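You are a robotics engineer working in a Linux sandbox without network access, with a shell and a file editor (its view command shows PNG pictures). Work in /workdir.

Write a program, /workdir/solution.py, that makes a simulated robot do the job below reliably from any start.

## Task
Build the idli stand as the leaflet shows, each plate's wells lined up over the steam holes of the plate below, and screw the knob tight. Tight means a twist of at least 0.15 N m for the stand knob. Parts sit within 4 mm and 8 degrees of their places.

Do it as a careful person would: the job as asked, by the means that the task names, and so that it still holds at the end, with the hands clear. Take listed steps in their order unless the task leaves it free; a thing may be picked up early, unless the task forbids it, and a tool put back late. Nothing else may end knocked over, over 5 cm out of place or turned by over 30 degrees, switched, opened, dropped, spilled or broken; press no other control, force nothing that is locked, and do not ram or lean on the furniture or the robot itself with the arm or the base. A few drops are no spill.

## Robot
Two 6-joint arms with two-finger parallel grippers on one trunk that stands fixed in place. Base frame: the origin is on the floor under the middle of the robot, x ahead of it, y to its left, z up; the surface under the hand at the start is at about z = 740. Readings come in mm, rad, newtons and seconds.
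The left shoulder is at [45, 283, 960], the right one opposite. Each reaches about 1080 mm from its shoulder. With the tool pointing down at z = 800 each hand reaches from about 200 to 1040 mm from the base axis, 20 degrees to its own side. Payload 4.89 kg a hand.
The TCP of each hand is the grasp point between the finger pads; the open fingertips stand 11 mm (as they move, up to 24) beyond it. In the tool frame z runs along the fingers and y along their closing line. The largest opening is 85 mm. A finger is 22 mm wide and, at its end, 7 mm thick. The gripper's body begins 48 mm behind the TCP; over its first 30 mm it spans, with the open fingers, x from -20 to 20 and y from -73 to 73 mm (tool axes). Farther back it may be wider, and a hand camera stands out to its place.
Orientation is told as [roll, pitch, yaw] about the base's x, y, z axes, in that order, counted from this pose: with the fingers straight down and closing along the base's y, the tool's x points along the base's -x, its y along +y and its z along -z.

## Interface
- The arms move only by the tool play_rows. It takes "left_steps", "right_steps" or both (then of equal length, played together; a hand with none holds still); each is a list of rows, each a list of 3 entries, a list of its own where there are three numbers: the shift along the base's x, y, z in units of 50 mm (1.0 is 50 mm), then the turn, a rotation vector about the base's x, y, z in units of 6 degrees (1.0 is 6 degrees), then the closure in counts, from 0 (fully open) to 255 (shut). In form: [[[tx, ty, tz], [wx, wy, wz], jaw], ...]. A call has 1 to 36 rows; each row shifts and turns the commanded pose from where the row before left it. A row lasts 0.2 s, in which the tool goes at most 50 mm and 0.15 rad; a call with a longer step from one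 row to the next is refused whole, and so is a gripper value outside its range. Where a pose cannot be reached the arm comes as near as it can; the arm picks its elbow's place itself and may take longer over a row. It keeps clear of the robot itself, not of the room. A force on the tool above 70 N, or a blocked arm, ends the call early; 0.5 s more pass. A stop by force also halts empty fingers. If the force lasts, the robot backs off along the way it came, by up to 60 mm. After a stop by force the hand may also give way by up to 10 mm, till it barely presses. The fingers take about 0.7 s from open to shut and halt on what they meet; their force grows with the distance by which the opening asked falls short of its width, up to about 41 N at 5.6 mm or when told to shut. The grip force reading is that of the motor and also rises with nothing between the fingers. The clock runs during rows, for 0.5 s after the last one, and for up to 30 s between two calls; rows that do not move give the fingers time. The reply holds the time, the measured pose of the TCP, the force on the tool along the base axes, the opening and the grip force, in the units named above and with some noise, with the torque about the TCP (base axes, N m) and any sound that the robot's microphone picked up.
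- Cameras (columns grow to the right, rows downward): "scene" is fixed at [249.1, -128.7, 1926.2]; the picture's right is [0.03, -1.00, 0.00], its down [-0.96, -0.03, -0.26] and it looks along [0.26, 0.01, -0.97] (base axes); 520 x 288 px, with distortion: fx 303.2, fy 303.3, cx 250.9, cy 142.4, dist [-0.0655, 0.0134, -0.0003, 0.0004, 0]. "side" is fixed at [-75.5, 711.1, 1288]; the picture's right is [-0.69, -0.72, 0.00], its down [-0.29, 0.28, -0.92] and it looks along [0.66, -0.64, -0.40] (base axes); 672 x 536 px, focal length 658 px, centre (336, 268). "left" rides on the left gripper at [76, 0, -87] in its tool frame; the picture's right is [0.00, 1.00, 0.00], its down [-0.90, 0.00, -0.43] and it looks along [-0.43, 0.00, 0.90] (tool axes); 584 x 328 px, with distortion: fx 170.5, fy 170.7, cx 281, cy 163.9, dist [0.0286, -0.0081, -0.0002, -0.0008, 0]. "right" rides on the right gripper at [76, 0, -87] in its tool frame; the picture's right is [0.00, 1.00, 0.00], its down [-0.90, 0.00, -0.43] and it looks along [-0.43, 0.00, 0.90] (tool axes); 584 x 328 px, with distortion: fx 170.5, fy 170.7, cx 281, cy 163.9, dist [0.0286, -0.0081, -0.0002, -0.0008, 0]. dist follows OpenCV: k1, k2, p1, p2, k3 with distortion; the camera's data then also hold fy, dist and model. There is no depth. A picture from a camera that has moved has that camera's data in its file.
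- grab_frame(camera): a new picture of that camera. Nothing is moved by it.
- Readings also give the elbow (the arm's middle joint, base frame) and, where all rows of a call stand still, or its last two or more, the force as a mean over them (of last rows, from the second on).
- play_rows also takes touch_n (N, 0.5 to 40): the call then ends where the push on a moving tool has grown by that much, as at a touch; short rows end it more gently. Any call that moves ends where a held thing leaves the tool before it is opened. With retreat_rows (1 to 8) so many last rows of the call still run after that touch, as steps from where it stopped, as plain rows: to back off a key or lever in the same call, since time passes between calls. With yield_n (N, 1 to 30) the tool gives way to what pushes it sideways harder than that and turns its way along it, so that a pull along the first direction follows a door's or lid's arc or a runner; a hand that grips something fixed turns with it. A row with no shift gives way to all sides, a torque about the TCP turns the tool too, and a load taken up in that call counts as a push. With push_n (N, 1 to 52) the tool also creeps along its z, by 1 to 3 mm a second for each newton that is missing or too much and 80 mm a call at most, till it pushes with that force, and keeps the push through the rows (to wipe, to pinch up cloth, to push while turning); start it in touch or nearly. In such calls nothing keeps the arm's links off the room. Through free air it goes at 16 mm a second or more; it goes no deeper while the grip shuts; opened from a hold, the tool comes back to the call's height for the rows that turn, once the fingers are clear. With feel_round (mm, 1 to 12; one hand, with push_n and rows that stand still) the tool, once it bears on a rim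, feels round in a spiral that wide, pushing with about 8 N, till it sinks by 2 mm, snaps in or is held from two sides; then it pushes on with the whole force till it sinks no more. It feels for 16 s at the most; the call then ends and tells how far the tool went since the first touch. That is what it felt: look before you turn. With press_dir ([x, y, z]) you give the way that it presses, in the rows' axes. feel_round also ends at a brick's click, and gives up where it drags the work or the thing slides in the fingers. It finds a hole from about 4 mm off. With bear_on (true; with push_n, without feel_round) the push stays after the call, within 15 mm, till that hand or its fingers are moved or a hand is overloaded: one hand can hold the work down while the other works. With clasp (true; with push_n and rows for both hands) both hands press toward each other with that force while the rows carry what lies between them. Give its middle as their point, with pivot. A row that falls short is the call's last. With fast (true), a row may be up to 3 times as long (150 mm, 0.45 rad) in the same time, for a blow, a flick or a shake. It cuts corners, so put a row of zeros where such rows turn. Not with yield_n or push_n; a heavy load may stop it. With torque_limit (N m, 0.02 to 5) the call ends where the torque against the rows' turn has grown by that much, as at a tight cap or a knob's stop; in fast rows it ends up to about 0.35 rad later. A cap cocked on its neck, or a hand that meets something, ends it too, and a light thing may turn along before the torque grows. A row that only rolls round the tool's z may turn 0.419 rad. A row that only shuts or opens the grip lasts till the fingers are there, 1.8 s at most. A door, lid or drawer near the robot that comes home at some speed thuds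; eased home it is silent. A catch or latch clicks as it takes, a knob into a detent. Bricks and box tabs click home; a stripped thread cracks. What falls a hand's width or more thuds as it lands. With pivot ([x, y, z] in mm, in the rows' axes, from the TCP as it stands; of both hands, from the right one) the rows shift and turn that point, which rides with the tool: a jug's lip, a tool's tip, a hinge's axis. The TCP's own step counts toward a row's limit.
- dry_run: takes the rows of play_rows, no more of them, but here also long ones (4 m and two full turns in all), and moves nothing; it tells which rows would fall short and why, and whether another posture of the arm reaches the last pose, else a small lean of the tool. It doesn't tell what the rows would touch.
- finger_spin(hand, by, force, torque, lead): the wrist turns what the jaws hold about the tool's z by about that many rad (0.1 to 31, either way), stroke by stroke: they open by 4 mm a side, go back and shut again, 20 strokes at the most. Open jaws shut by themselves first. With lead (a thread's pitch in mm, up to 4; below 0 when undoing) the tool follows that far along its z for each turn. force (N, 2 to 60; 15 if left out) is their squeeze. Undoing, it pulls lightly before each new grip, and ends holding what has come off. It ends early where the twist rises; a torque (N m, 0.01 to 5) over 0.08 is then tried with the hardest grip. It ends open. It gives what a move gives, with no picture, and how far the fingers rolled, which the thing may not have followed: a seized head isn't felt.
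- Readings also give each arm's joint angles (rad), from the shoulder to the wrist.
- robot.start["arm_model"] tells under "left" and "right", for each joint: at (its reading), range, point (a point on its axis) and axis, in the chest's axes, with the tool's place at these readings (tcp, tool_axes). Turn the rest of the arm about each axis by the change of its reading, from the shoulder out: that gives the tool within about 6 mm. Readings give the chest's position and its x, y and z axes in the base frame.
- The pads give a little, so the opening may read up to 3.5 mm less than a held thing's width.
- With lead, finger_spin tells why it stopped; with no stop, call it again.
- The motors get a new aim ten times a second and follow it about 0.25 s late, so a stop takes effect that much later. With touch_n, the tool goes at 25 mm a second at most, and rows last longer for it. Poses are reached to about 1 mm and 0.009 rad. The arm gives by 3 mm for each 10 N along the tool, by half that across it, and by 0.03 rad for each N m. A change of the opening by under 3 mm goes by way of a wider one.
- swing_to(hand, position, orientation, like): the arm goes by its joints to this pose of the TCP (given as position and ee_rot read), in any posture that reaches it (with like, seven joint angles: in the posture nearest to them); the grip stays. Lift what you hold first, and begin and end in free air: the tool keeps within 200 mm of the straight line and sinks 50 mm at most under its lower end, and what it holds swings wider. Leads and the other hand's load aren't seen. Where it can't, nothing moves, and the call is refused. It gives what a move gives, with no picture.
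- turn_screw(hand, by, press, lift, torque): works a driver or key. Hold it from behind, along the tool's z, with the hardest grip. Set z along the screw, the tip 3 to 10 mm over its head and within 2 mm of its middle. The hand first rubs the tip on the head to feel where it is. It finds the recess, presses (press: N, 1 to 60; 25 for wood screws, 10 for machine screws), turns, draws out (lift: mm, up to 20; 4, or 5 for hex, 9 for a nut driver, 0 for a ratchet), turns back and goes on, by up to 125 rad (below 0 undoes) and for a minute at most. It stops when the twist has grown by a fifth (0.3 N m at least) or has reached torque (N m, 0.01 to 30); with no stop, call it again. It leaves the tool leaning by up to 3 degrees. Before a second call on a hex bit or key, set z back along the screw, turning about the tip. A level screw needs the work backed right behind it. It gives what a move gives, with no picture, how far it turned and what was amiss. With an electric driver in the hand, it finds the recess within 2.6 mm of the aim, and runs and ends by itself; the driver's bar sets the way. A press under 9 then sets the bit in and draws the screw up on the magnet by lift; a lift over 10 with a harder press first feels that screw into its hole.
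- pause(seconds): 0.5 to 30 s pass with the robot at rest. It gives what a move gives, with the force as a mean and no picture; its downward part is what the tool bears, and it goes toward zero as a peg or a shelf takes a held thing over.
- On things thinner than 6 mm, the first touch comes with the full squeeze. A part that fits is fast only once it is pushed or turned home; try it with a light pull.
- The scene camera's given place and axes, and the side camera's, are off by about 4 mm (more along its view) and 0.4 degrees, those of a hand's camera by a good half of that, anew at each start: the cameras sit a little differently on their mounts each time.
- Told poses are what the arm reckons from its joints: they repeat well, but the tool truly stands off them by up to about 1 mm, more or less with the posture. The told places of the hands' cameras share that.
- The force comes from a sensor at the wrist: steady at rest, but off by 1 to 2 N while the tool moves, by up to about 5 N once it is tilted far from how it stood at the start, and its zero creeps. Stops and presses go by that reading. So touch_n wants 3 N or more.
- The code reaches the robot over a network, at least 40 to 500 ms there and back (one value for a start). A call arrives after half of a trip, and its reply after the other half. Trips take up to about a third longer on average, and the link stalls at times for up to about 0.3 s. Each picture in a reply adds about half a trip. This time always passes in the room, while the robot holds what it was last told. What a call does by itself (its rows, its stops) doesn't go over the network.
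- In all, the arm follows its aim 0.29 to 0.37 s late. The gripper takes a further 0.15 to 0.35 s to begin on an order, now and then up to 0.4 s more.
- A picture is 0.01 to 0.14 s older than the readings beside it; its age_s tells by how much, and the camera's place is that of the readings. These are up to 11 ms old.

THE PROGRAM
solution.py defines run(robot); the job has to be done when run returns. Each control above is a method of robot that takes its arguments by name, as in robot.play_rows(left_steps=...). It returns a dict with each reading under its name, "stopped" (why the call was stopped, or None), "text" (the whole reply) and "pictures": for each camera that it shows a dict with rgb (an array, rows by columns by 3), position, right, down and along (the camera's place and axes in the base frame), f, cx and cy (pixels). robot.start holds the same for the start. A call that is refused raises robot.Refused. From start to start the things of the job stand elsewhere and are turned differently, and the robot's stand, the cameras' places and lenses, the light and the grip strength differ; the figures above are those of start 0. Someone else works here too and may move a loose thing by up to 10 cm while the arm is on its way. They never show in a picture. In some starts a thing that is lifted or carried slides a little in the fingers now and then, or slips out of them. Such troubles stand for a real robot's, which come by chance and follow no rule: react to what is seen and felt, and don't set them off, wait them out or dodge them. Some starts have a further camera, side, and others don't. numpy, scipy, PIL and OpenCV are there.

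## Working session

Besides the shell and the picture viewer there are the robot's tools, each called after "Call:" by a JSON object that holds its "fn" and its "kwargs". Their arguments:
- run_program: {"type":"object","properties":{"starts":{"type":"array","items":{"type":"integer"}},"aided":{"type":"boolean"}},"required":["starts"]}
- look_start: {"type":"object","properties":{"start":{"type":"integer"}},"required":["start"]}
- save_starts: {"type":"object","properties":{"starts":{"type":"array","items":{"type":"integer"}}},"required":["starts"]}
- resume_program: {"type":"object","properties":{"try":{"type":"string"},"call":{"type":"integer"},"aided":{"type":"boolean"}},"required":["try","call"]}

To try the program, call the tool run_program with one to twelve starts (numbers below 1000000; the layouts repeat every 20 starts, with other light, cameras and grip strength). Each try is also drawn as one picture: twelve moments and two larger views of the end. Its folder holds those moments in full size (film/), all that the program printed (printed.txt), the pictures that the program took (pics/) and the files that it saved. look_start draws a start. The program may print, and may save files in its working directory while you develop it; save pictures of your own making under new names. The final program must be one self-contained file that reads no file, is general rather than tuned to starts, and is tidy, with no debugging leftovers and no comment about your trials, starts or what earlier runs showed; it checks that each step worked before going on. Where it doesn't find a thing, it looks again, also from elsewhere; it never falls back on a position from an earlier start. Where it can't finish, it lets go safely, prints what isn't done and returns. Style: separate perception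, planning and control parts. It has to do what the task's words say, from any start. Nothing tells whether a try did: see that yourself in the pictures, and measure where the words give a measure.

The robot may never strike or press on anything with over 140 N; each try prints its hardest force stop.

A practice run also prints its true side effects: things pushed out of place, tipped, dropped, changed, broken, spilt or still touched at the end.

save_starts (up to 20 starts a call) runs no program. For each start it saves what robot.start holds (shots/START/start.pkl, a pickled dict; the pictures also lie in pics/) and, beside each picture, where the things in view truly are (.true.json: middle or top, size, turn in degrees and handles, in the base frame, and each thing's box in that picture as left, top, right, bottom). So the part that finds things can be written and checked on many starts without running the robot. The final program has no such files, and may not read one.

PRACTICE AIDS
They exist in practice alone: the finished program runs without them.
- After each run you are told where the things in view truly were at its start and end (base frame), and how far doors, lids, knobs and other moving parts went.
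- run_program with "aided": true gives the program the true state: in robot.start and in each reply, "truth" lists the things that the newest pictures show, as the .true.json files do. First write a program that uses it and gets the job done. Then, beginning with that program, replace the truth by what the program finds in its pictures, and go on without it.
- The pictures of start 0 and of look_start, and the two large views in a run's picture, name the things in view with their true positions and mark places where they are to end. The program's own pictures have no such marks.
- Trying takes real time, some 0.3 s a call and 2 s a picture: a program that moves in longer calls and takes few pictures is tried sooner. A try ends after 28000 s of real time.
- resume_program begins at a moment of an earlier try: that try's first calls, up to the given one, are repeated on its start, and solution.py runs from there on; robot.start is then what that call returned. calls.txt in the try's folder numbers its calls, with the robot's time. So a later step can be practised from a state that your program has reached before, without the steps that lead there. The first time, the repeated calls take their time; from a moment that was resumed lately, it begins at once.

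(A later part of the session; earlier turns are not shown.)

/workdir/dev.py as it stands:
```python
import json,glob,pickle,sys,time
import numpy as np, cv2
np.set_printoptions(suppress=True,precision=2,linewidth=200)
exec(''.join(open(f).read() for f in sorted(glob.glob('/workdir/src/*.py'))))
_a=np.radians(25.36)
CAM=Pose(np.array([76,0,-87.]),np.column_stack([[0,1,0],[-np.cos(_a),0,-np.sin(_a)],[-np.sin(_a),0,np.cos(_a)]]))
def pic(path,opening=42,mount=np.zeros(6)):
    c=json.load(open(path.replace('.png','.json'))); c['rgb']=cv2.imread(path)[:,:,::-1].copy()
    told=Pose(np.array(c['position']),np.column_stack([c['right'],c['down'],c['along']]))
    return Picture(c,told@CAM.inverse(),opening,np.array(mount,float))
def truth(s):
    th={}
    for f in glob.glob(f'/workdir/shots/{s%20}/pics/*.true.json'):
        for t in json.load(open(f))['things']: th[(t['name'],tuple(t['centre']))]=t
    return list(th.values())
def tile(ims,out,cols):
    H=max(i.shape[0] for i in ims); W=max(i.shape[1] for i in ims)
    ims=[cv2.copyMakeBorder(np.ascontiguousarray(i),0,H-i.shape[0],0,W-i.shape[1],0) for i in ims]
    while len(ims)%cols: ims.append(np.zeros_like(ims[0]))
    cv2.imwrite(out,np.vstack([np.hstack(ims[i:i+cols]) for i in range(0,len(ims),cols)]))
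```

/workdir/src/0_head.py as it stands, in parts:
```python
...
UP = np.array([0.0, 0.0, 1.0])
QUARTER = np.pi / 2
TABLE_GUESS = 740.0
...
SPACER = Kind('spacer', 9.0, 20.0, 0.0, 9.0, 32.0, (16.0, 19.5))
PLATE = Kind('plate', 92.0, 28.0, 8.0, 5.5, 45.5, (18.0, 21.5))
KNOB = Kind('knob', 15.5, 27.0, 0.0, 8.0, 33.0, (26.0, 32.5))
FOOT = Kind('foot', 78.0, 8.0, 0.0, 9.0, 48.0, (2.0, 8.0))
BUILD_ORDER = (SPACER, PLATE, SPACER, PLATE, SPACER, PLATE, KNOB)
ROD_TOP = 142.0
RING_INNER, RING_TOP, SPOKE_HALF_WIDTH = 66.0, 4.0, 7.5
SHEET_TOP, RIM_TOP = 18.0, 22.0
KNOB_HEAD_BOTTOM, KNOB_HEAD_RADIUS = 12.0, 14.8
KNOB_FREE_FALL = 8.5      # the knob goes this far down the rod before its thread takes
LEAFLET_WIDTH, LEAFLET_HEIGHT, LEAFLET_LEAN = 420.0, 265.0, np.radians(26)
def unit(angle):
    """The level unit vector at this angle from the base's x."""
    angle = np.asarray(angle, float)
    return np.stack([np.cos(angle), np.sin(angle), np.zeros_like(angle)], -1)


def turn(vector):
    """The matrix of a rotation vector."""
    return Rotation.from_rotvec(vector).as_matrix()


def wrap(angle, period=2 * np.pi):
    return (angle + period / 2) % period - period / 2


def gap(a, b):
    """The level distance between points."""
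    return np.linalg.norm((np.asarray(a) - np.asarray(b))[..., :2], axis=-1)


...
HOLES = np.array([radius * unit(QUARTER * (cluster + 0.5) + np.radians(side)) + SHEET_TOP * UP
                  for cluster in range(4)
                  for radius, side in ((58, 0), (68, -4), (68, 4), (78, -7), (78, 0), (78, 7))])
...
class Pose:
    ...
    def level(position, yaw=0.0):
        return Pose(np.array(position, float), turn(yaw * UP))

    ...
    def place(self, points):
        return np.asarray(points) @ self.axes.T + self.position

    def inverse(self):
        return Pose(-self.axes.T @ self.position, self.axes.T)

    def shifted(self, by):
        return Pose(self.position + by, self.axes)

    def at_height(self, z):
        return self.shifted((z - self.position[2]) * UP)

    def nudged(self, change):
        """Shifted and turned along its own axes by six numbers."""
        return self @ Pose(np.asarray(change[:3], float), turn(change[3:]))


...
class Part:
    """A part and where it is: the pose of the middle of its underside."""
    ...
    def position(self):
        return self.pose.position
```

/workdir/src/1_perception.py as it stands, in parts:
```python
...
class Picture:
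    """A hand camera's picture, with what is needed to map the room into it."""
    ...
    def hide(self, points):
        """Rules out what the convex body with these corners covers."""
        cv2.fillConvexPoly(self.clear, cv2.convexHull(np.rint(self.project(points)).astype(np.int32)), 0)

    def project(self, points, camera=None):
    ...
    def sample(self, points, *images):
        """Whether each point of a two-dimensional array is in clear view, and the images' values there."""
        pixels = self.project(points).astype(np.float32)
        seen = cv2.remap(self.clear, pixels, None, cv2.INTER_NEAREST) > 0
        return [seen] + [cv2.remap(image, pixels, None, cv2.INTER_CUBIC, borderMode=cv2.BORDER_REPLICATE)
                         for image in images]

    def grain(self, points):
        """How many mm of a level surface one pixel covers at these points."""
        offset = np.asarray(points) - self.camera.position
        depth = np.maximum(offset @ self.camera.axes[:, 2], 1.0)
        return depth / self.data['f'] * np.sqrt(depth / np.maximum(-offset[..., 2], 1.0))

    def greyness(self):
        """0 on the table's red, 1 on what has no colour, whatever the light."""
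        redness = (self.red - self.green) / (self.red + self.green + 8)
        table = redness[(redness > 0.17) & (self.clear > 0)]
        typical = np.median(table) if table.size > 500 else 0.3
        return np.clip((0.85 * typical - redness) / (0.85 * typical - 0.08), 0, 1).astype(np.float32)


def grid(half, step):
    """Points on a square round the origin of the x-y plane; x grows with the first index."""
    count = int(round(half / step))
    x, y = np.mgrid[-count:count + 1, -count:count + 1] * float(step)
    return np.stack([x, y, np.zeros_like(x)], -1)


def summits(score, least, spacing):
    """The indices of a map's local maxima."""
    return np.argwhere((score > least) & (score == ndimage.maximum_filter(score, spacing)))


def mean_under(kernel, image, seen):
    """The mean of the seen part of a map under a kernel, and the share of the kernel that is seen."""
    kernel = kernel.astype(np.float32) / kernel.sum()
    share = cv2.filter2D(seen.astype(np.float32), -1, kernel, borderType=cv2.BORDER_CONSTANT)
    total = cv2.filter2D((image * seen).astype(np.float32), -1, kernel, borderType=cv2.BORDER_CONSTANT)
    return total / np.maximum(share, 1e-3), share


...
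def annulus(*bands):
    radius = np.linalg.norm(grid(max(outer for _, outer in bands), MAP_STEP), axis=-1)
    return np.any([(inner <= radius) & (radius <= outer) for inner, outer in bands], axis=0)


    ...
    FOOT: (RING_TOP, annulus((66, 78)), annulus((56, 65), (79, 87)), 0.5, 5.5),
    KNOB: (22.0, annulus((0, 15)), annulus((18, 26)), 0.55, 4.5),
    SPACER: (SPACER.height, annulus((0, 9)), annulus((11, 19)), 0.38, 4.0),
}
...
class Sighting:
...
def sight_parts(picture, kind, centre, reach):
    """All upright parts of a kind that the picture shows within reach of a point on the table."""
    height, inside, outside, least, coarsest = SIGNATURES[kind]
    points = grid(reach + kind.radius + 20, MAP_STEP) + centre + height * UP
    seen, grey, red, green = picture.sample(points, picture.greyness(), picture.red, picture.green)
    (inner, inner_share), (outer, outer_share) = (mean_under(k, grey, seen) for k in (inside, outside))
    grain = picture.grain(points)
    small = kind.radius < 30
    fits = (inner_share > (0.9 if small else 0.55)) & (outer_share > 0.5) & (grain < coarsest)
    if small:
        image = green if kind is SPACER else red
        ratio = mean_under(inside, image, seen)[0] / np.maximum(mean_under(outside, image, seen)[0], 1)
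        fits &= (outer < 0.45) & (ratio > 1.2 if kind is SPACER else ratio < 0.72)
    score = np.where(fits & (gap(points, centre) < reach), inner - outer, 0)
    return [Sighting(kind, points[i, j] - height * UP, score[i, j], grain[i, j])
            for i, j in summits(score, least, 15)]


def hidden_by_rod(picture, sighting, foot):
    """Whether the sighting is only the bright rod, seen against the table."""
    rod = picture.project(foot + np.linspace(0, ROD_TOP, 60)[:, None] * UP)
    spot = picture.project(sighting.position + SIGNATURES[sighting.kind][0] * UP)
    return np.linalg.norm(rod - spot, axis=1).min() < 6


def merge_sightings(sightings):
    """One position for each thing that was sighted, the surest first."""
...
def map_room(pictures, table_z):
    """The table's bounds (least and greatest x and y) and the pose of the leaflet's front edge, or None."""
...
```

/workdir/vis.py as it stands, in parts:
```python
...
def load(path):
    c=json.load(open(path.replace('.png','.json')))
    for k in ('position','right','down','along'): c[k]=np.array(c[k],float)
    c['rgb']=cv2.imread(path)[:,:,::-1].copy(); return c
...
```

View /workdir/pics/a.png

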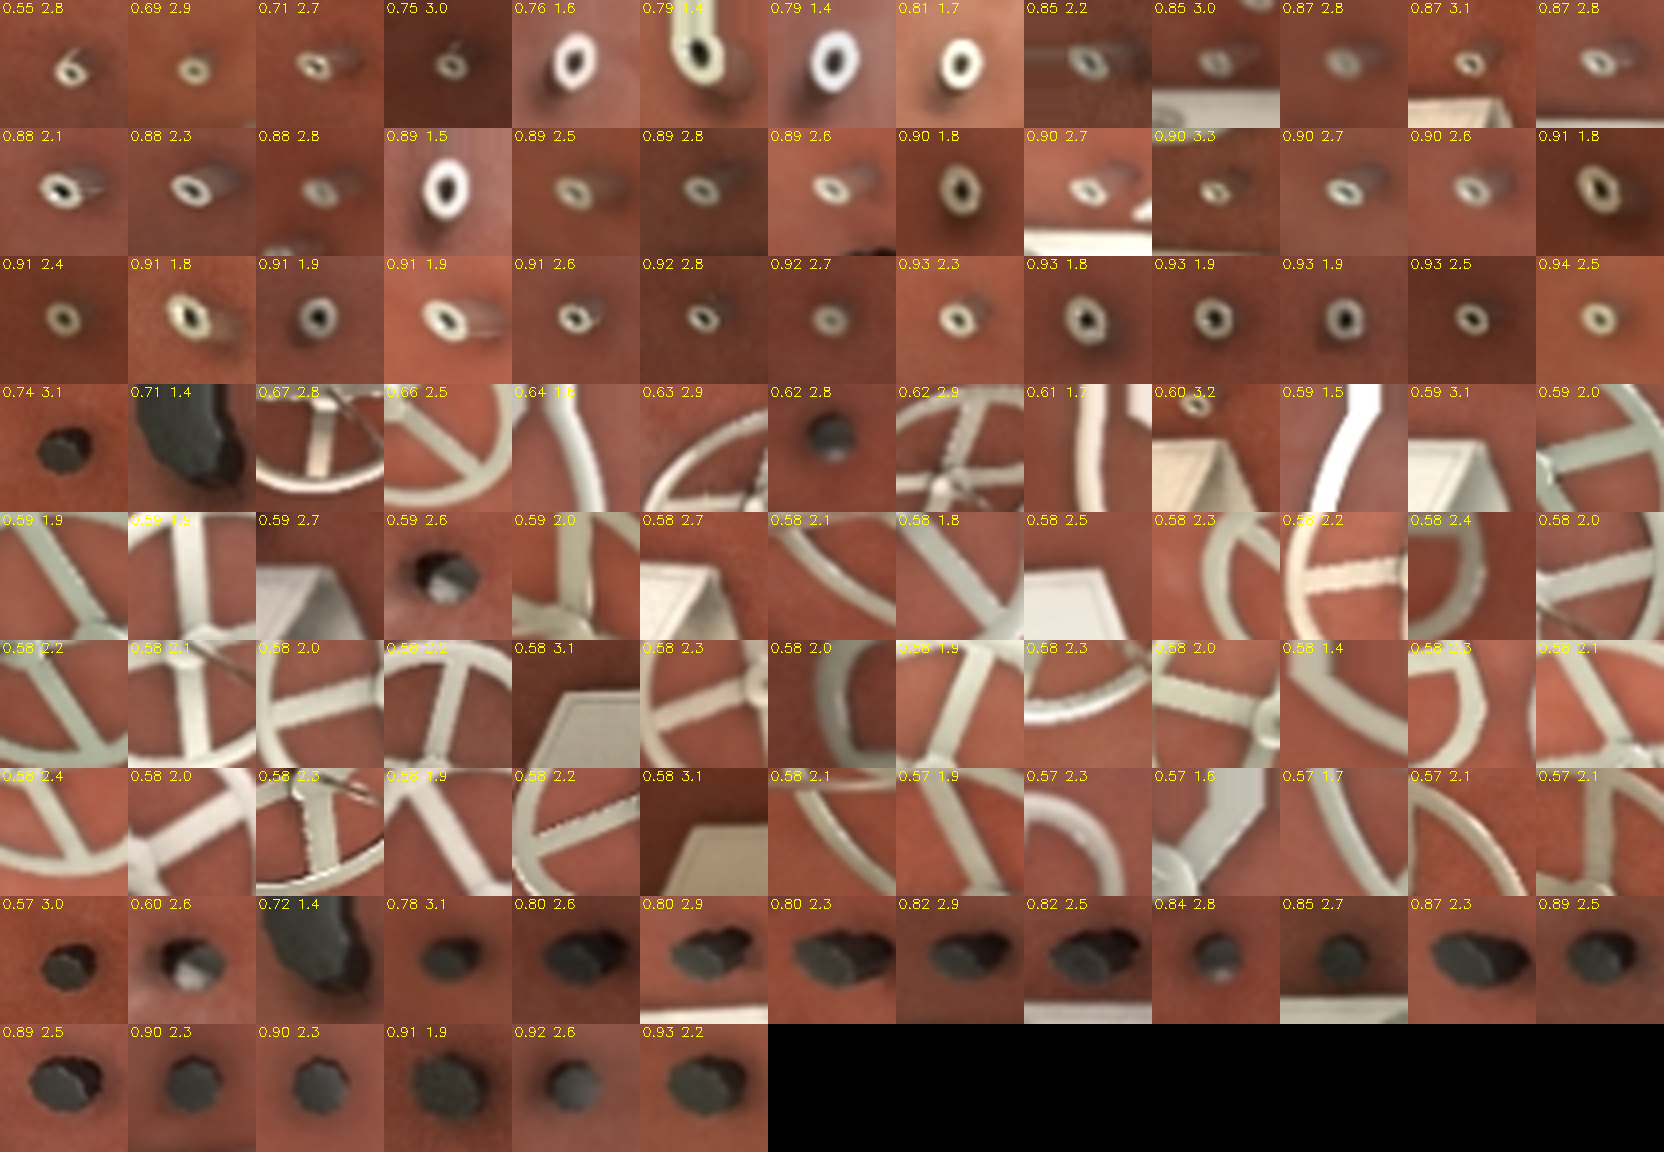

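```bash
cd /workdir && python3 - <<'EOF'
s=open('src/1_perception.py').read()
s=s.replace("fits &= (outer < 0.45) & (ratio > 1.2 if kind is SPACER else ratio < 0.72)","fits &= (outer < 0.3) & (ratio > 1.2 if kind is SPACER else ratio < 0.95)")
s=s.replace("annulus((11, 19)), 0.38","annulus((11, 19)), 0.5").replace("annulus((18, 26)), 0.55","annulus((18, 26)), 0.62")
s=s.replace("""    return [Sighting(kind, points[i, j] - height * UP, score[i, j], grain[i, j])
            for i, j in summits(score, least, 15)]
""","""    found = [Sighting(kind, points[i, j] - height * UP, score[i, j], grain[i, j])
             for i, j in summits(score, least, 15)]
    if kind is SPACER:
        found = [s for s in found if not sight_parts(picture, KNOB, s.position, 22)]
    return found
""")
s+='''
# ---- Measuring parts closely -------------------------------------------------------------------------

def dark_spots(picture, plate, half):
    """A map of how much each place on a plate's sheet looks like a steam hole, its points, and its peaks."""
    step = 0.75
    points = grid(half, step) + SHEET_TOP * UP
    seen, green = picture.sample(plate.place(points), picture.green)
    shade = np.log(np.maximum(green, 0) + 15)
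    xx, xy, yy = (ndimage.gaussian_filter(shade, 2.2, order=order) for order in ((2, 0), (1, 1), (0, 2)))
    hollow = 2.2 ** 2 * ((xx + yy) / 2 - np.hypot((xx - yy) / 2, xy)) * ndimage.binary_erosion(seen, iterations=4)
    bowl = xx + yy
    peaks = []
    for i, j in summits(hollow, 0.006, 7):
        patch = bowl[i - 3:i + 4, j - 3:j + 4]
        weight = np.maximum(patch - 0.55 * patch.max(), 0)
        peaks.append(points[i, j] + step * np.append(np.array(ndimage.center_of_mass(weight)) - 3, 0))
    return np.clip(hollow, 0, 0.04), step, picture.project(plate.place(np.reshape(peaks, (-1, 3))))


def match_holes(picture, plate, spots, tolerance):
    """The holes of a plate in this pose that have a dark spot near them, and those spots' pixels."""
    holes = plate.place(HOLES)
    distance = np.linalg.norm(picture.project(holes)[:, None] - spots[None], axis=2)
    near = distance.min(1) < np.maximum(tolerance / picture.grain(holes), 0.7)
    return HOLES[near], spots[distance.argmin(1)[near]]


ON_A_LEVEL = np.array([0, 0, 0.4, 60, 60, 0])      # how firmly a fit keeps each of a pose's six numbers
IN_THE_HAND = np.array([0, 0, 0, 3, 1, 0])


def measure_plate(picture, guess, reach=18.0, firmness=ON_A_LEVEL):
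    """A plate's pose from its steam holes, with the holes used and their pixels; None if it isn't there."""
    hollow, step, spots = dark_spots(picture, guess, 84 + reach)
    if len(spots) < 6:
        return None
    middle, span = len(hollow) // 2, int(reach / step)
    best, plate = -1.0, None
    for yaw in np.radians(np.arange(-45, 45, 1.5)):
        corners = np.rint((HOLES @ turn(yaw * UP).T)[:, :2] / step).astype(int) + middle - span
        votes = sum(hollow[i:i + 2 * span + 1, j:j + 2 * span + 1] for i, j in corners)
        if votes.max() > best:
            shift = (np.array(np.unravel_index(votes.argmax(), votes.shape)) - span) * step
            best, plate = votes.max(), guess.nudged([*shift, 0, 0, 0, yaw])
    start = plate
    for tolerance in (3.5, 2.5, 1.5, 1.0):
        holes, pixels = match_holes(picture, plate, spots, tolerance)
        if len(holes) < 8:
            return None
        fit = least_squares(lambda change: np.append(picture.project(start.nudged(change).place(holes)) - pixels,
                                                     firmness * change),
                            np.zeros(6), loss='soft_l1', f_scale=0.2, x_scale=[1, 1, 1, 0.01, 0.01, 0.01])
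        plate = start.nudged(fit.x)
    return plate, holes, pixels


def calibrate(views, plate):
    """How the camera sits on its mount, and the plate's pose, from several (picture, holes, pixels)."""
    def errors(x):
        pose = plate.nudged([*x[6:9], 0, 0, x[9]])
        return np.concatenate([(picture.project(pose.place(holes), picture.told.nudged(x[:6])) - pixels).ravel()
                               for picture, holes, pixels in views] + [0.15 * x[:3], 60 * x[3:6]])

    fit = least_squares(errors, np.zeros(10), loss='soft_l1', f_scale=0.3,
                        x_scale=[1, 1, 1, 0.01, 0.01, 0.01, 1, 1, 1, 0.01])
    return fit.x[:6], plate.nudged([*fit.x[6:9], 0, 0, fit.x[9]]), np.sqrt(np.mean(fit.fun ** 2))


def circle(radius, height, angles, outward=1):
    """Points of a level circle, and the level directions in which they face the table."""
    return radius * unit(angles) + np.multiply.outer(height * np.ones_like(angles), UP), outward * unit(angles)


def outline(kind, pose, eye):
    """A part's edges against the table as seen from the eye: points and their normals, in its own frame."""
    if kind is FOOT:
        angles = np.radians(np.arange(0, 360, 4))
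        edges = [circle(FOOT.radius, RING_TOP, angles),
                 circle(RING_INNER, RING_TOP, angles[np.abs(wrap(angles, QUARTER)) > 0.22], -1)]
        for spoke in np.arange(4) * QUARTER:
            for side in (-1, 1):
                normal = side * unit(spoke + QUARTER)
                points = np.arange(26, 60, 6)[:, None] * unit(spoke) + SPOKE_HALF_WIDTH * normal + RING_TOP * UP
                edges.append((points, np.tile(normal, (len(points), 1))))
        return [np.concatenate(column) for column in zip(*edges)]
    angles = np.radians(np.arange(0, 360, 3 if kind is PLATE else 7.5))
    if kind is KNOB:
        facing = unit(angles) @ pose.inverse().place(eye) > KNOB_HEAD_RADIUS
        return circle(KNOB_HEAD_RADIUS, np.where(facing, KNOB_HEAD_BOTTOM, KNOB_HEAD_TOP), angles)
    return circle(kind.radius, RIM_TOP if kind is PLATE else kind.height, angles)


def measure_outline(picture, kind, guess, reaches):
    """A level part's pose from its edges, and the shares of them that fit and that are in view."""
    image = picture.green - (0.6 if kind is SPACER else 1.0) * picture.red
    pose = guess
    for reach in reaches:
        local, facing = outline(kind, pose, picture.camera.position)
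        points, normals = pose.place(local), facing @ pose.axes.T
        blur = max(0.4, 0.6 * np.median(picture.grain(points)))
        steps = np.arange(-reach - 3 * blur, reach + 3 * blur, 0.1)
        seen, profile = picture.sample(points[:, None] + steps[None, :, None] * normals[:, None], image)
        drop = -ndimage.gaussian_filter1d(profile, blur / 0.1, axis=1, order=1) * (np.abs(steps) <= reach)
        offsets, strength, seen = steps[drop.argmax(1)], drop.max(1) * blur / 0.1, seen.all(1)
        usable = seen & (strength > 3.0)
        if usable.sum() < 12:
            return pose, 0.0, seen.mean()
        spin = np.cross(local, facing)[:, 2]
        model = np.column_stack([facing[:, :2], spin, np.ones(len(spin))])[usable]
        fit = least_squares(lambda x: np.append(model @ x - offsets[usable], [0.1 * x[0], 0.1 * x[1], x[2], x[3]]),
                            np.zeros(4), loss='cauchy', f_scale=max(0.5, reach / 4))
        pose = pose.nudged([*fit.x[:2], 0, 0, 0, fit.x[2]])
    return pose, np.sum(np.abs(fit.fun[:-4]) < 1.2) / seen.sum(), seen.mean()


def spoke_direction(picture, position):
    angles = np.radians(np.arange(360))
    points = position + RING_TOP * UP + np.arange(26, 60, 4)[:, None, None] * unit(angles)
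    seen, grey = picture.sample(points, picture.greyness())
    return np.angle(np.sum(seen * (grey - grey[seen].mean()) * np.exp(4j * angles))) / 4


def measure(picture, kind, position):
    """The exact pose of an upright part that stands near this position, or None."""
    if kind is PLATE:
        found = measure_plate(picture, Pose.level(position))
        return found and Pose.level([*found[0].position[:2], position[2]], found[0].yaw)
    yaw = spoke_direction(picture, position) if kind is FOOT else 0.0
    pose, fitting, seen = measure_outline(picture, kind, Pose.level(position, yaw), (6, 4, 2.5, 2))
    return pose if fitting > 0.55 and seen > 0.4 else None

'''
open('src/1_perception.py','w').write(s)
s=open('src/0_head.py').read()
s=s.replace("KNOB_HEAD_BOTTOM, KNOB_HEAD_RADIUS = 12.0, 14.8","KNOB_HEAD_BOTTOM, KNOB_HEAD_TOP, KNOB_HEAD_RADIUS = 12.0, 25.0, 14.8")
open('src/0_head.py','w').write(s)
EOF
python3 t1.py
cat > t2.py <<'EOF'
from dev import *
R=lambda r,i,c='right':f'runs/{r:03d}_start0/pics/{i:03d}_{c}.png'
g=Pose.level([653,-282,740])
views=[]
for f in [R(3,i) for i in(32,35,39,42)]+[R(8,28),R(8,33)]:
    p=pic(f); t=time.time(); r=measure_plate(p,g); print(f,p.camera.position,r and (r[0].position,np.degrees(r[0].yaw).round(2),len(r[1])),round(time.time()-t,2))
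    views.append((p,r[1],r[2])); pl=Pose.level(r[0].position,r[0].yaw)
m,pl,e=calibrate(views[:5],pl); print(m[:3],np.degrees(m[3:]),pl.position,np.degrees(pl.yaw),e)
np.save('mount0.npy',m)
import os
for r in (3,6,8,9):
  for f in sorted(glob.glob(f'runs/{r:03d}_start0/pics/*right.png')):
    p=pic(f,42,m); out=''
    for k,pos in((FOOT,(421,-176)),(SPACER,(452,-372)),(SPACER,(627,-498)),(KNOB,(819,-76))):
        pos=np.r_[pos,740.]
        if p.grain(pos)>2.2: continue
        for s in sight_parts(p,k,pos,15)[:1]:
            yaw=spoke_direction(p,s.position) if k is FOOT else 0
            po,fi,se=measure_outline(p,k,Pose.level(s.position,yaw),(6,4,2.5,2))
            d=pos-p.camera.position
            out+=f' | {k.name} {po.position[:2]} y{np.degrees(po.yaw):.1f} fit {fi:.2f} seen {se:.2f} g{s.grain:.1f} ang {np.degrees(np.arctan2(np.hypot(*d[:2]),-d[2])):.0f} az {np.degrees(np.arctan2(d[1],d[0])):.0f}'
    if out: print(r,os.path.basename(f)[:3],out)
EOF
python3 t2.py
```

```text
plate 62 true lowest [(0.78, 11, 9.3, 1.7), (0.83, 4, 5.3, 2.0), (0.87, 6, 6.6, 2.8), (0.87, 12, 6.5, 2.3), (0.87, 13, 6.0, 1.8), (0.87, 17, 4.1, 2.2)] maxerr 11.9
   false 2 [(0.84, 8, 15.1, 2.9), (0.56, 18, 280.8, 1.6)]
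foot 36 true lowest [(0.69, 3, 4.0, 1.8), (0.74, 11, 1.1, 2.0), (0.74, 13, 1.2, 1.5), (0.74, 16, 3.3, 2.9), (0.75, 16, 4.4, 2.4), (0.76, 8, 6.7, 2.8)] maxerr 7.9
   false 0 []
knob 19 true lowest [(0.57, 17, 9.9, 3.0), (0.72, 12, 8.0, 1.4), (0.78, 16, 4.8, 3.1), (0.8, 6, 4.0, 2.6), (0.8, 15, 2.2, 2.9), (0.8, 19, 7.1, 2.3)] maxerr 9.9
   false 0 []
spacer 58 true lowest [(0.55, 14, 9.6, 2.8), (0.69, 3, 6.2, 2.9), (0.71, 17, 3.5, 2.7), (0.75, 6, 7.4, 3.0), (0.76, 7, 3.0, 1.6), (0.79, 4, 4.8, 1.4)] maxerr 10.1
   false 141 [(0.67, 6, 389.9, 2.8), (0.66, 15, 232.8, 2.5), (0.64, 18, 403.2, 1.6), (0.63, 5, 414.5, 2.9), (0.61, 0, 128.8, 1.7), (0.59, 18, 322.5, 1.5), (0.58, 15, 223.0, 2.5), (0.58, 13, 273.3, 2.4)]
runs/003_start0/pics/032_right.png [ 577.5 -281.   947.5] (array([ 652.98, -280.21,  740.44]), np.float64(14.23), 12) 0.05
runs/003_start0/pics/035_right.png [ 576.6 -281.   889.1] (array([ 652.74, -280.28,  740.76]), np.float64(14.22), 12) 0.05
runs/003_start0/pics/039_right.png [ 613.7 -279.9  887.3] (array([ 652.85, -280.4 ,  740.73]), np.float64(14.25), 16) 0.05
runs/003_start0/pics/042_right.png [ 527.6 -280.3  828.8] (array([ 652.16, -280.24,  740.69]), np.float64(14.21), 13) 0.05
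runs/008_start0/pics/028_right.png [ 544.9 -320.   864.1] (array([ 651.98, -280.56,  740.57]), np.float64(14.15), 21) 0.05
runs/008_start0/pics/033_right.png [ 545.3 -319.9  824.5] (array([ 652.01, -279.95,  740.65]), np.float64(14.25), 12) 0.04
[-0.93 -0.43  0.91] [ 0.07 -0.08  0.18] [ 652.69 -281.4   739.67] 14.022263298382773 0.10475065191394152
3 000  | foot [ 420.23 -175.1 ] y-24.9 fit 0.97 seen 0.57 g1.7 ang 19 az 144 | spacer [ 451.33 -371.06] y0.0 fit 1.00 seen 1.00 g1.8 ang 18 az -129
3 005  | knob [819.21 -71.79] y0.0 fit 0.79 seen 1.00 g1.9 ang 63 az 59
3 015  | knob [818.95 -73.07] y0.0 fit 0.69 seen 0.81 g0.9 ang 48 az 69
3 026  | knob [820.07 -71.27] y0.0 fit 0.77 seen 1.00 g1.2 ang 60 az 61
3 032  | spacer [ 627.21 -497.22] y-0.0 fit 1.00 seen 1.00 g1.1 ang 47 az -77
3 035  | spacer [ 627.25 -498.36] y0.0 fit 1.00 seen 0.54 g0.8 ang 56 az -77
3 046  | spacer [ 626.9  -496.49] y0.0 fit 1.00 seen 0.73 g1.1 ang 23 az -0
3 054  | foot [ 420.66 -174.97] y-24.7 fit 0.90 seen 0.93 g1.7 ang 15 az -0 | spacer [ 451.94 -371.  ] y0.0 fit 0.98 seen 1.00 g1.7 ang 39 az -61
3 058  | foot [ 420.75 -175.04] y-24.8 fit 0.92 seen 0.81 g1.5 ang 17 az -1 | spacer [ 451.96 -371.11] y-0.0 fit 1.00 seen 1.00 g1.5 ang 42 az -61
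6 000  | foot [ 420.23 -175.1 ] y-24.9 fit 0.97 seen 0.57 g1.7 ang 19 az 144 | spacer [ 451.33 -371.06] y0.0 fit 1.00 seen 1.00 g1.8 ang 18 az -129
6 002  | spacer [ 627.69 -495.82] y0.0 fit 1.00 seen 1.00 g1.1 ang 42 az 30
6 005  | spacer [ 628.16 -495.61] y0.0 fit 1.00 seen 0.73 g1.1 ang 50 az 30
6 017  | foot [ 421.49 -173.87] y-25.3 fit 0.77 seen 0.87 g1.3 ang 27 az 91 | knob [822.39 -71.54] y0.0 fit 0.71 seen 1.00 g2.1 ang 63 az 29
6 019  | foot [ 421.36 -173.9 ] y-25.5 fit 0.79 seen 0.93 g1.3 ang 28 az 91 | knob [822.81 -71.25] y-0.0 fit 0.60 seen 1.00 g2.1 ang 64 az 29
6 024  | foot [ 421.32 -173.95] y-25.2 fit 0.81 seen 0.94 g1.3 ang 30 az 91 | knob [824.01 -70.7 ] y0.0 fit 0.69 seen 1.00 g2.1 ang 66 az 29
6 051  | foot [ 421.29 -174.5 ] y-25.1 fit 0.82 seen 0.93 g1.3 ang 29 az 91 | knob [822.73 -71.27] y0.0 fit 0.60 seen 1.00 g2.1 ang 65 az 29
6 063  | foot [ 421.25 -173.9 ] y-25.3 fit 0.80 seen 0.89 g1.3 ang 28 az 90 | knob [822.47 -71.49] y0.0 fit 0.67 seen 1.00 g2.1 ang 65 az 28
6 090  | foot [ 421.02 -174.95] y-24.9 fit 0.94 seen 0.93 g1.3 ang 29 az 90 | knob [823.36 -71.28] y0.0 fit 0.56 seen 1.00 g2.2 ang 65 az 29
8 000  | foot [ 420.23 -175.1 ] y-24.9 fit 0.97 seen 0.57 g1.7 ang 19 az 144 | spacer [ 451.33 -371.06] y0.0 fit 1.00 seen 1.00 g1.8 ang 18 az -129
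8 003  | spacer [ 627.68 -495.81] y0.0 fit 1.00 seen 1.00 g1.1 ang 47 az 29
8 012  | foot [ 421.25 -173.99] y-25.3 fit 0.82 seen 0.86 g1.4 ang 25 az 91 | knob [821.87 -71.4 ] y0.0 fit 0.67 seen 1.00 g2.1 ang 61 az 29
8 015  | foot [ 421.25 -173.97] y-25.3 fit 0.84 seen 0.92 g1.3 ang 28 az 91 | knob [822.04 -71.92] y0.0 fit 0.69 seen 1.00 g2.1 ang 64 az 29
8 024  | foot [ 421.63 -174.09] y-25.3 fit 0.79 seen 1.00 g1.6 ang 34 az 90
8 079  | knob [824.04 -76.91] y0.0 fit 0.74 seen 0.90 g1.2 ang 64 az -26
8 087  | knob [822.7  -71.08] y0.0 fit 0.67 seen 1.00 g1.9 ang 61 az 28
8 089  | knob [821.98 -72.18] y0.0 fit 0.64 seen 0.88 g1.8 ang 62 az 28
8 099  | knob [821.69 -71.7 ] y-0.0 fit 0.62 seen 1.00 g2.2 ang 64 az 33
8 103  | spacer [ 450.06 -371.41] y0.0 fit 1.00 seen 1.00 g0.8 ang 49 az -142
8 107  | spacer [ 450.1 -371.3] y-0.0 fit 1.00 seen 1.00 g0.8 ang 49 az -141
9 055  | spacer [ 450.75 -369.55] y0.0 fit 1.00 seen 1.00 g1.4 ang 41 az 74
9 087  | knob [823.85 -77.09] y0.0 fit 0.72 seen 0.90 g1.2 ang 64 az -26
9 095  | knob [822.13 -71.87] y0.0 fit 0.75 seen 1.00 g1.8 ang 60 az 28
9 097  | knob [822.84 -71.35] y0.0 fit 0.67 seen 0.88 g1.8 ang 62 az 28
9 107  | knob [823.19 -70.51] y0.0 fit 0.67 seen 1.00 g2.1 ang 63 az 32
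9 111  | spacer [ 451.46 -370.85] y0.0 fit 1.00 seen 1.00 g1.4 ang 18 az 19
9 114  | spacer [ 451.63 -368.69] y0.0 fit 1.00 seen 1.00 g1.1 ang 47 az 89
9 162  | knob [819.79 -74.41] y0.0 fit 0.67 seen 0.56 g1.5 ang 25 az -0
9 165  | knob [819.57 -75.3 ] y0.0 fit 0.86 seen 0.60 g1.1 ang 23 az -0
```

```bash
cd /workdir && cat > t3.py <<'EOF'
from dev import *
m=np.load('mount0.npy')
R=lambda r,i,c='right':f'runs/{r:03d}_start0/pics/{i:03d}_{c}.png'
ims=[]
for f in [R(3,15),R(3,26),R(3,64),R(8,79),R(9,162),R(9,165),R(8,87),R(8,15)]:
    p=pic(f,85,m); c=np.array([819.3,-75,740.7]); q=p.project(c+15*UP); S=14
    im=cv2.resize(cv2.getRectSubPix(p.data['rgb'][:,:,::-1].copy(),(30,30) if 0 else (48,48),tuple(q)),None,fx=9,fy=9,interpolation=cv2.INTER_CUBIC)
    im=np.clip(im*1.8,0,255).astype(np.uint8)
    for r,z,col in((14.8,27,(0,255,0)),(14.8,12,(255,255,0)),(9,0,(0,255,255))):
        for u in (p.project(c+circle(r,z,np.radians(np.arange(0,360,10)))[0])-q+23.5+.5)*9-.5: cv2.circle(im,tuple(int(v) for v in u),1,col,-1)
    ims.append(im)
tile(ims,'pics/a.png',4)
EOF
python3 t3.py
```

```text
(no output)
```

View /workdir/pics/a.png

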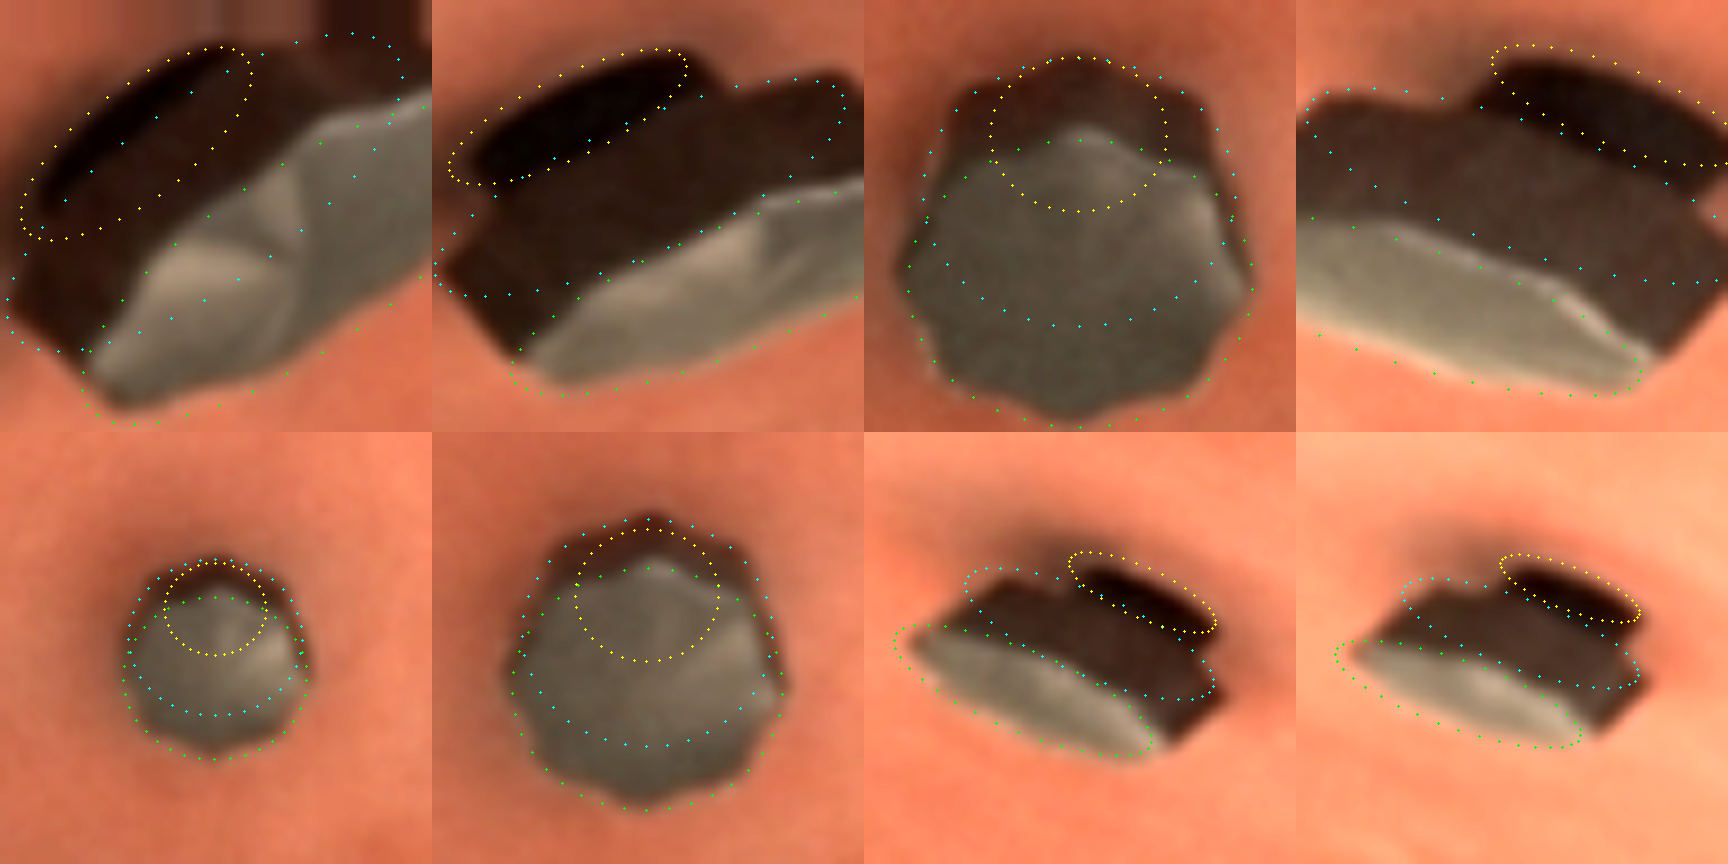

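```bash
cd /workdir && python3 - <<'EOF'
s=open('src/1_perception.py').read()
s=s.replace("""        fits &= (outer < 0.3) & (ratio > 1.2 if kind is SPACER else ratio < 0.95)
""","""        fits &= (outer < 0.3) & (ratio > 1.2 if kind is SPACER else ratio < 0.95)
    if kind is SPACER:
        bore, face = (mean_under(annulus(band), green, seen)[0] for band in ((0, 2), (4, 7.5)))
        fits &= ndimage.binary_dilation(bore < 0.93 * face)
""")
s+='''
def hand_patch(picture, kind, hold, margin=0):
    """The piece of the picture that shows a held part between the fingers."""
    middle = picture.project((picture.tool @ hold).place(0.6 * kind.height * UP))
    return cv2.getRectSubPix(picture.green, (41 + 2 * margin, 37 + 2 * margin), tuple(middle))

'''
open('src/1_perception.py','w').write(s)
s=open('src/0_head.py').read()
s=s.replace("12.0, 25.0, 14.8","12.0, 26.5, 14.5")
open('src/0_head.py','w').write(s)
EOF
python3 t1.py
cat > src/2_planning.py <<'EOF'

# ======================================================================================================
# Planning
# ======================================================================================================

SIDES = ('right', 'left')
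MIRROR = {'right': np.array([1.0, 1.0, 1.0]), 'left': np.array([1.0, -1.0, 1.0])}
ARM_BASE = np.array([60.0, -420.0, 960.0])     # of the right arm; the left one is its mirror image
UPPER_ARM, FOREARM, WRIST_OFFSET, WRIST_LINK, TOOL_LENGTH = 425.0, 392.0, 134.0, 100.0, 242.0
JOINT_RANGES = np.array([(-2.8, 2.8), (-1.5, 1.8), (0.3, 2.6), (-1.0, 4.6), (0.3, 2.8), (-2.9, 2.9)])
FINGERS_DOWN = np.diag([-1.0, 1.0, -1.0])
FINGERTIP = 24.6

# A leaning hand keeps its body beside the rod, so it can take a part all the way down to its seat.
LEAN = np.radians(30)
TRAVEL_HEIGHT = 200.0      # of the TCP over the table: every load then clears the rod
KNOB_GRIP_HEIGHT = 162.0   # of the upright hand that turns the knob
STROKE = 2.75              # the wrist rolls this far to either side
HEADINGS = np.radians(np.arange(-135, 136, 15))

# The hand with half open fingers as balls in the tool frame: x, y, z, radius.
HAND = np.array([(x, side * y, z, radius) for side in (-1, 1) for x, y, z, radius in (
    (6, 25, 19, 7), (-6, 25, 19, 7), (0, 27, 2, 13), (0, 30, -18, 16), (0, 48, -35, 20), (0, 52, -62, 24))]
    + [(0, 0, -75, 36), (0, 0, -110, 46), (0, 0, -150, 48), (0, 0, -195, 50), (0, 0, -242, 62),
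       (45, 0, -105, 24), (80, 0, -93, 28)], float)
CARRIED_PLATE = np.array([(*(80 * unit(angle) + 14 * UP), 13) for angle in np.radians(np.arange(0, 360, 15))])


def tool_pose(position, heading, lean):
    """The hand pointing down and leaning so that its fingers reach out along the heading."""
    return Pose(np.array(position, float), turn(heading * UP) @ turn([0, -lean, 0]) @ FINGERS_DOWN)


def grip_pose(kind, position, heading):
    return tool_pose(position - kind.grip_back * unit(heading) + kind.grip_height * UP, heading, LEAN)


def attitude(tool):
    """Roll, pitch and heading of a tool pose."""
    return Rotation.from_matrix(tool.axes @ FINGERS_DOWN).as_euler('xyz')


def easy_heading(side, position):
    """The heading at which the arm's last joint is in the middle of its range."""
    x, y, _ = position * MIRROR[side] - ARM_BASE
    return MIRROR[side][1] * (np.arctan2(y, x) - np.arcsin(min(1.0, WRIST_OFFSET / np.hypot(x, y))))


def joint_angles(side, tool):
    """The arm's six joint angles for a tool pose with the elbow up, or None if it is out of reach."""
    across, _, along = (tool.axes * MIRROR[side][:, None]).T
    wrist = tool.position * MIRROR[side] - TOOL_LENGTH * along - ARM_BASE
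    radius = np.hypot(wrist[0], wrist[1])
    if radius < 1.5 * WRIST_OFFSET:
        return None
    pan = np.arctan2(wrist[1], wrist[0]) - np.arcsin(WRIST_OFFSET / radius)
    out, sideways = unit(pan), unit(pan + QUARTER)
    link = np.cross(along, sideways)
    link /= np.linalg.norm(link)
    ahead, high = (wrist - WRIST_LINK * link) @ out, (wrist - WRIST_LINK * link)[2]
    cosine = (ahead ** 2 + high ** 2 - UPPER_ARM ** 2 - FOREARM ** 2) / (2 * UPPER_ARM * FOREARM)
    if abs(cosine) > 1:
        return None
    elbow = np.arccos(cosine)
    shoulder = np.arctan2(ahead, high) - np.arctan2(FOREARM * np.sin(elbow), UPPER_ARM + FOREARM * cosine)
    return np.array([pan, shoulder, elbow, shoulder + elbow + QUARTER - np.arctan2(link @ out, link[2]),
                     np.arccos(along @ sideways), np.arctan2(across @ np.cross(link, along), -across @ link)])


def joint_margin(side, tool):
    """How far the joints stay from their limits; below zero where the pose can't be had."""
    angles = joint_angles(side, tool)
    return -1.0 if angles is None else min((angles - JOINT_RANGES[:, 0]).min(), (JOINT_RANGES[:, 1] - angles).min())


@dataclass
class World:
    """What is known of the table and the things on it."""
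    table_z: float = TABLE_GUESS
    bounds: tuple = (np.array([200.0, -800.0]), np.array([1200.0, 700.0]))
    leaflet: Pose = None
    stand: Part = None                            # its yaw is that of the first plate's wells
    stack: list = field(default_factory=list)     # the kinds that are on the rod, from below
    loose: list = field(default_factory=list)

    def seat(self, level):
        """Where the part of this level rests on the rod."""
        kind = BUILD_ORDER[level]
        height = ROD_TOP - KNOB_FREE_FALL if kind is KNOB else FOOT.height + SPACER.height * level - kind.mouth
        return Pose.level([*self.stand.position[:2], self.table_z + height],
                          self.stand.pose.yaw + (QUARTER / 2 if level == 3 else 0))

    def top_plate_level(self):
        return max((level for level, kind in enumerate(self.stack) if kind is PLATE), default=None)

    def missing(self, kind):
        """How many parts of this kind are not accounted for."""
        return BUILD_ORDER.count(kind) - self.stack.count(kind) - sum(part.kind is kind for part in self.loose)

    def columns(self, without):
        """The things on the table as upright cylinders: x, y, radius, height."""
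        found = [(*part.position[:2], part.kind.radius, part.kind.height)
                 for part in self.loose if part not in without]
        if self.stand is not None and self.stand not in without:
            axis, top = self.stand.position[:2], self.top_plate_level()
            found.append((*axis, FOOT.radius, FOOT.height) if top is None else
                         (*axis, PLATE.radius, self.seat(top).position[2] - self.table_z + PLATE.height))
            found.append((*axis, KNOB.radius, ROD_TOP + 19) if KNOB in self.stack else (*axis, 3, ROD_TOP))
        return np.reshape(found, (-1, 4))

    def clearance(self, centres, radii, without=()):
        """The least distance between some balls and the things, the walls and the robot's chest."""
        columns = self.columns(without)
        outside = gap(centres[:, None], columns[None]) - columns[:, 2]
        above = centres[:, 2:] - self.table_z - columns[:, 3]
        distances = [*np.where((outside > 0) & (above > 0), np.hypot(outside, above), np.maximum(outside, above)).T,
                     self.bounds[1][0] - centres[:, 0], centres[:, 1] - self.bounds[0][1] + 150, centres[:, 0] - 130]
        if self.leaflet is not None:
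            depth, along, height = self.leaflet.inverse().place(centres).T
            distances.append(np.max([np.abs(along) - LEAFLET_WIDTH / 2 - 15, height - LEAFLET_HEIGHT,
                                     height * np.sin(LEAFLET_LEAN) - (depth + 5) * np.cos(LEAFLET_LEAN)], axis=0))
        return np.min(np.array(distances) - radii)

    def room(self, tool, plate=None, without=()):
        """The clearance of the hand, and of a plate that it holds in this pose in its tool frame."""
        centres, radii = tool.place(HAND[:, :3]), HAND[:, 3]
        if plate is not None:
            centres = np.vstack([centres, (tool @ plate).place(CARRIED_PLATE[:, :3])])
            radii = np.append(radii, CARRIED_PLATE[:, 3])
        return self.clearance(centres, radii, without)

    def is_free(self, position, radius, without=()):
        """Whether a disc at this position lies on the table and meets nothing."""
        on_table = np.all(self.bounds[0] + radius < position[:2]) and np.all(position[:2] < self.bounds[1] - radius)
        columns = self.columns(without)
        if not on_table or np.any(gap(columns, position) < columns[:, 2] + radius):
            return False
        if self.leaflet is None:
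            return True
        depth, along, _ = self.leaflet.inverse().place(position)
        return depth < -radius or abs(along) > LEAFLET_WIDTH / 2 + 15 + radius

    def free_spots(self, near, radius, without=(), step=25):
        """Places on the table with this much room round them, the nearest first."""
        spots = grid(600, step).reshape(-1, 3) + (*near[:2], self.table_z)
        return (spot for spot in spots[np.argsort(gap(spots, near))] if self.is_free(spot, radius, without))

    def supposing(self, **changes):
        return World(**{**vars(self), **changes})


def descent_cost(world, side, tool, without, plate=None):
    """How awkward it is to go straight down to a tool pose from the travel height; infinite if it can't be."""
    poses = [tool.at_height(z) for z in np.linspace(tool.position[2], world.table_z + TRAVEL_HEIGHT, 5)]
    margin = min(joint_margin(side, pose) for pose in (poses[0], poses[-1]))
    if margin < 0:
        return np.inf
    room = min(world.room(pose, plate, without) for pose in poses)
    if room < 4:
        return np.inf
    twist = wrap(attitude(tool)[2] - easy_heading(side, tool.position))
    return 0.4 * twist ** 2 + 0.15 / (margin + 0.1) + 15 / min(room, 40)


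def grip_cost(world, side, kind, position, heading, without):
    tool = grip_pose(kind, position, heading)
    return descent_cost(world, side, tool, without, tool.inverse() @ Pose.level(position) if kind is PLATE else None)


def grip_options(world, side, kind, position, without):
    """(cost, heading) for each way in which this arm can hold a part at this position."""
    options = [(grip_cost(world, side, kind, position, heading, without), heading)
               for heading in HEADINGS + easy_heading(side, position)]
    return sorted(option for option in options if np.isfinite(option[0]))


@dataclass(order=True)
class Transfer:
    """A way to take a part from where it is to a place."""
    cost: float
    side: str
    pick_heading: float
    put_heading: float


def plan_transfers(world, part, place, onto_stand):
    """The ways to take a part to a place, best first. A plate that goes onto the stand gets the place's yaw."""
    beside = (part, world.stand) if onto_stand else (part,)
    plans = []
    for side in SIDES:
        picks = grip_options(world, side, part.kind, part.position, (part,))
        if part.kind is PLATE and onto_stand:
            for cost, heading in picks:
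                for put in heading + place.yaw - part.pose.yaw + QUARTER * np.arange(4):
                    total = cost + grip_cost(world, side, PLATE, place.position, put, beside)
                    plans += [Transfer(total, side, heading, put)] if np.isfinite(total) else []
        elif picks:
            plans += [Transfer(cost + put_cost, side, heading, put)
                      for put_cost, put in grip_options(world, side, part.kind, place.position, beside)[:3]
                      for cost, heading in picks[:3]]
    return sorted(plans)


def can_be_fitted(world, part):
    """Whether one arm can bring this part onto the stand at whichever level takes its kind."""
    levels = [level for level, kind in enumerate(BUILD_ORDER) if kind is part.kind and level >= len(world.stack)]
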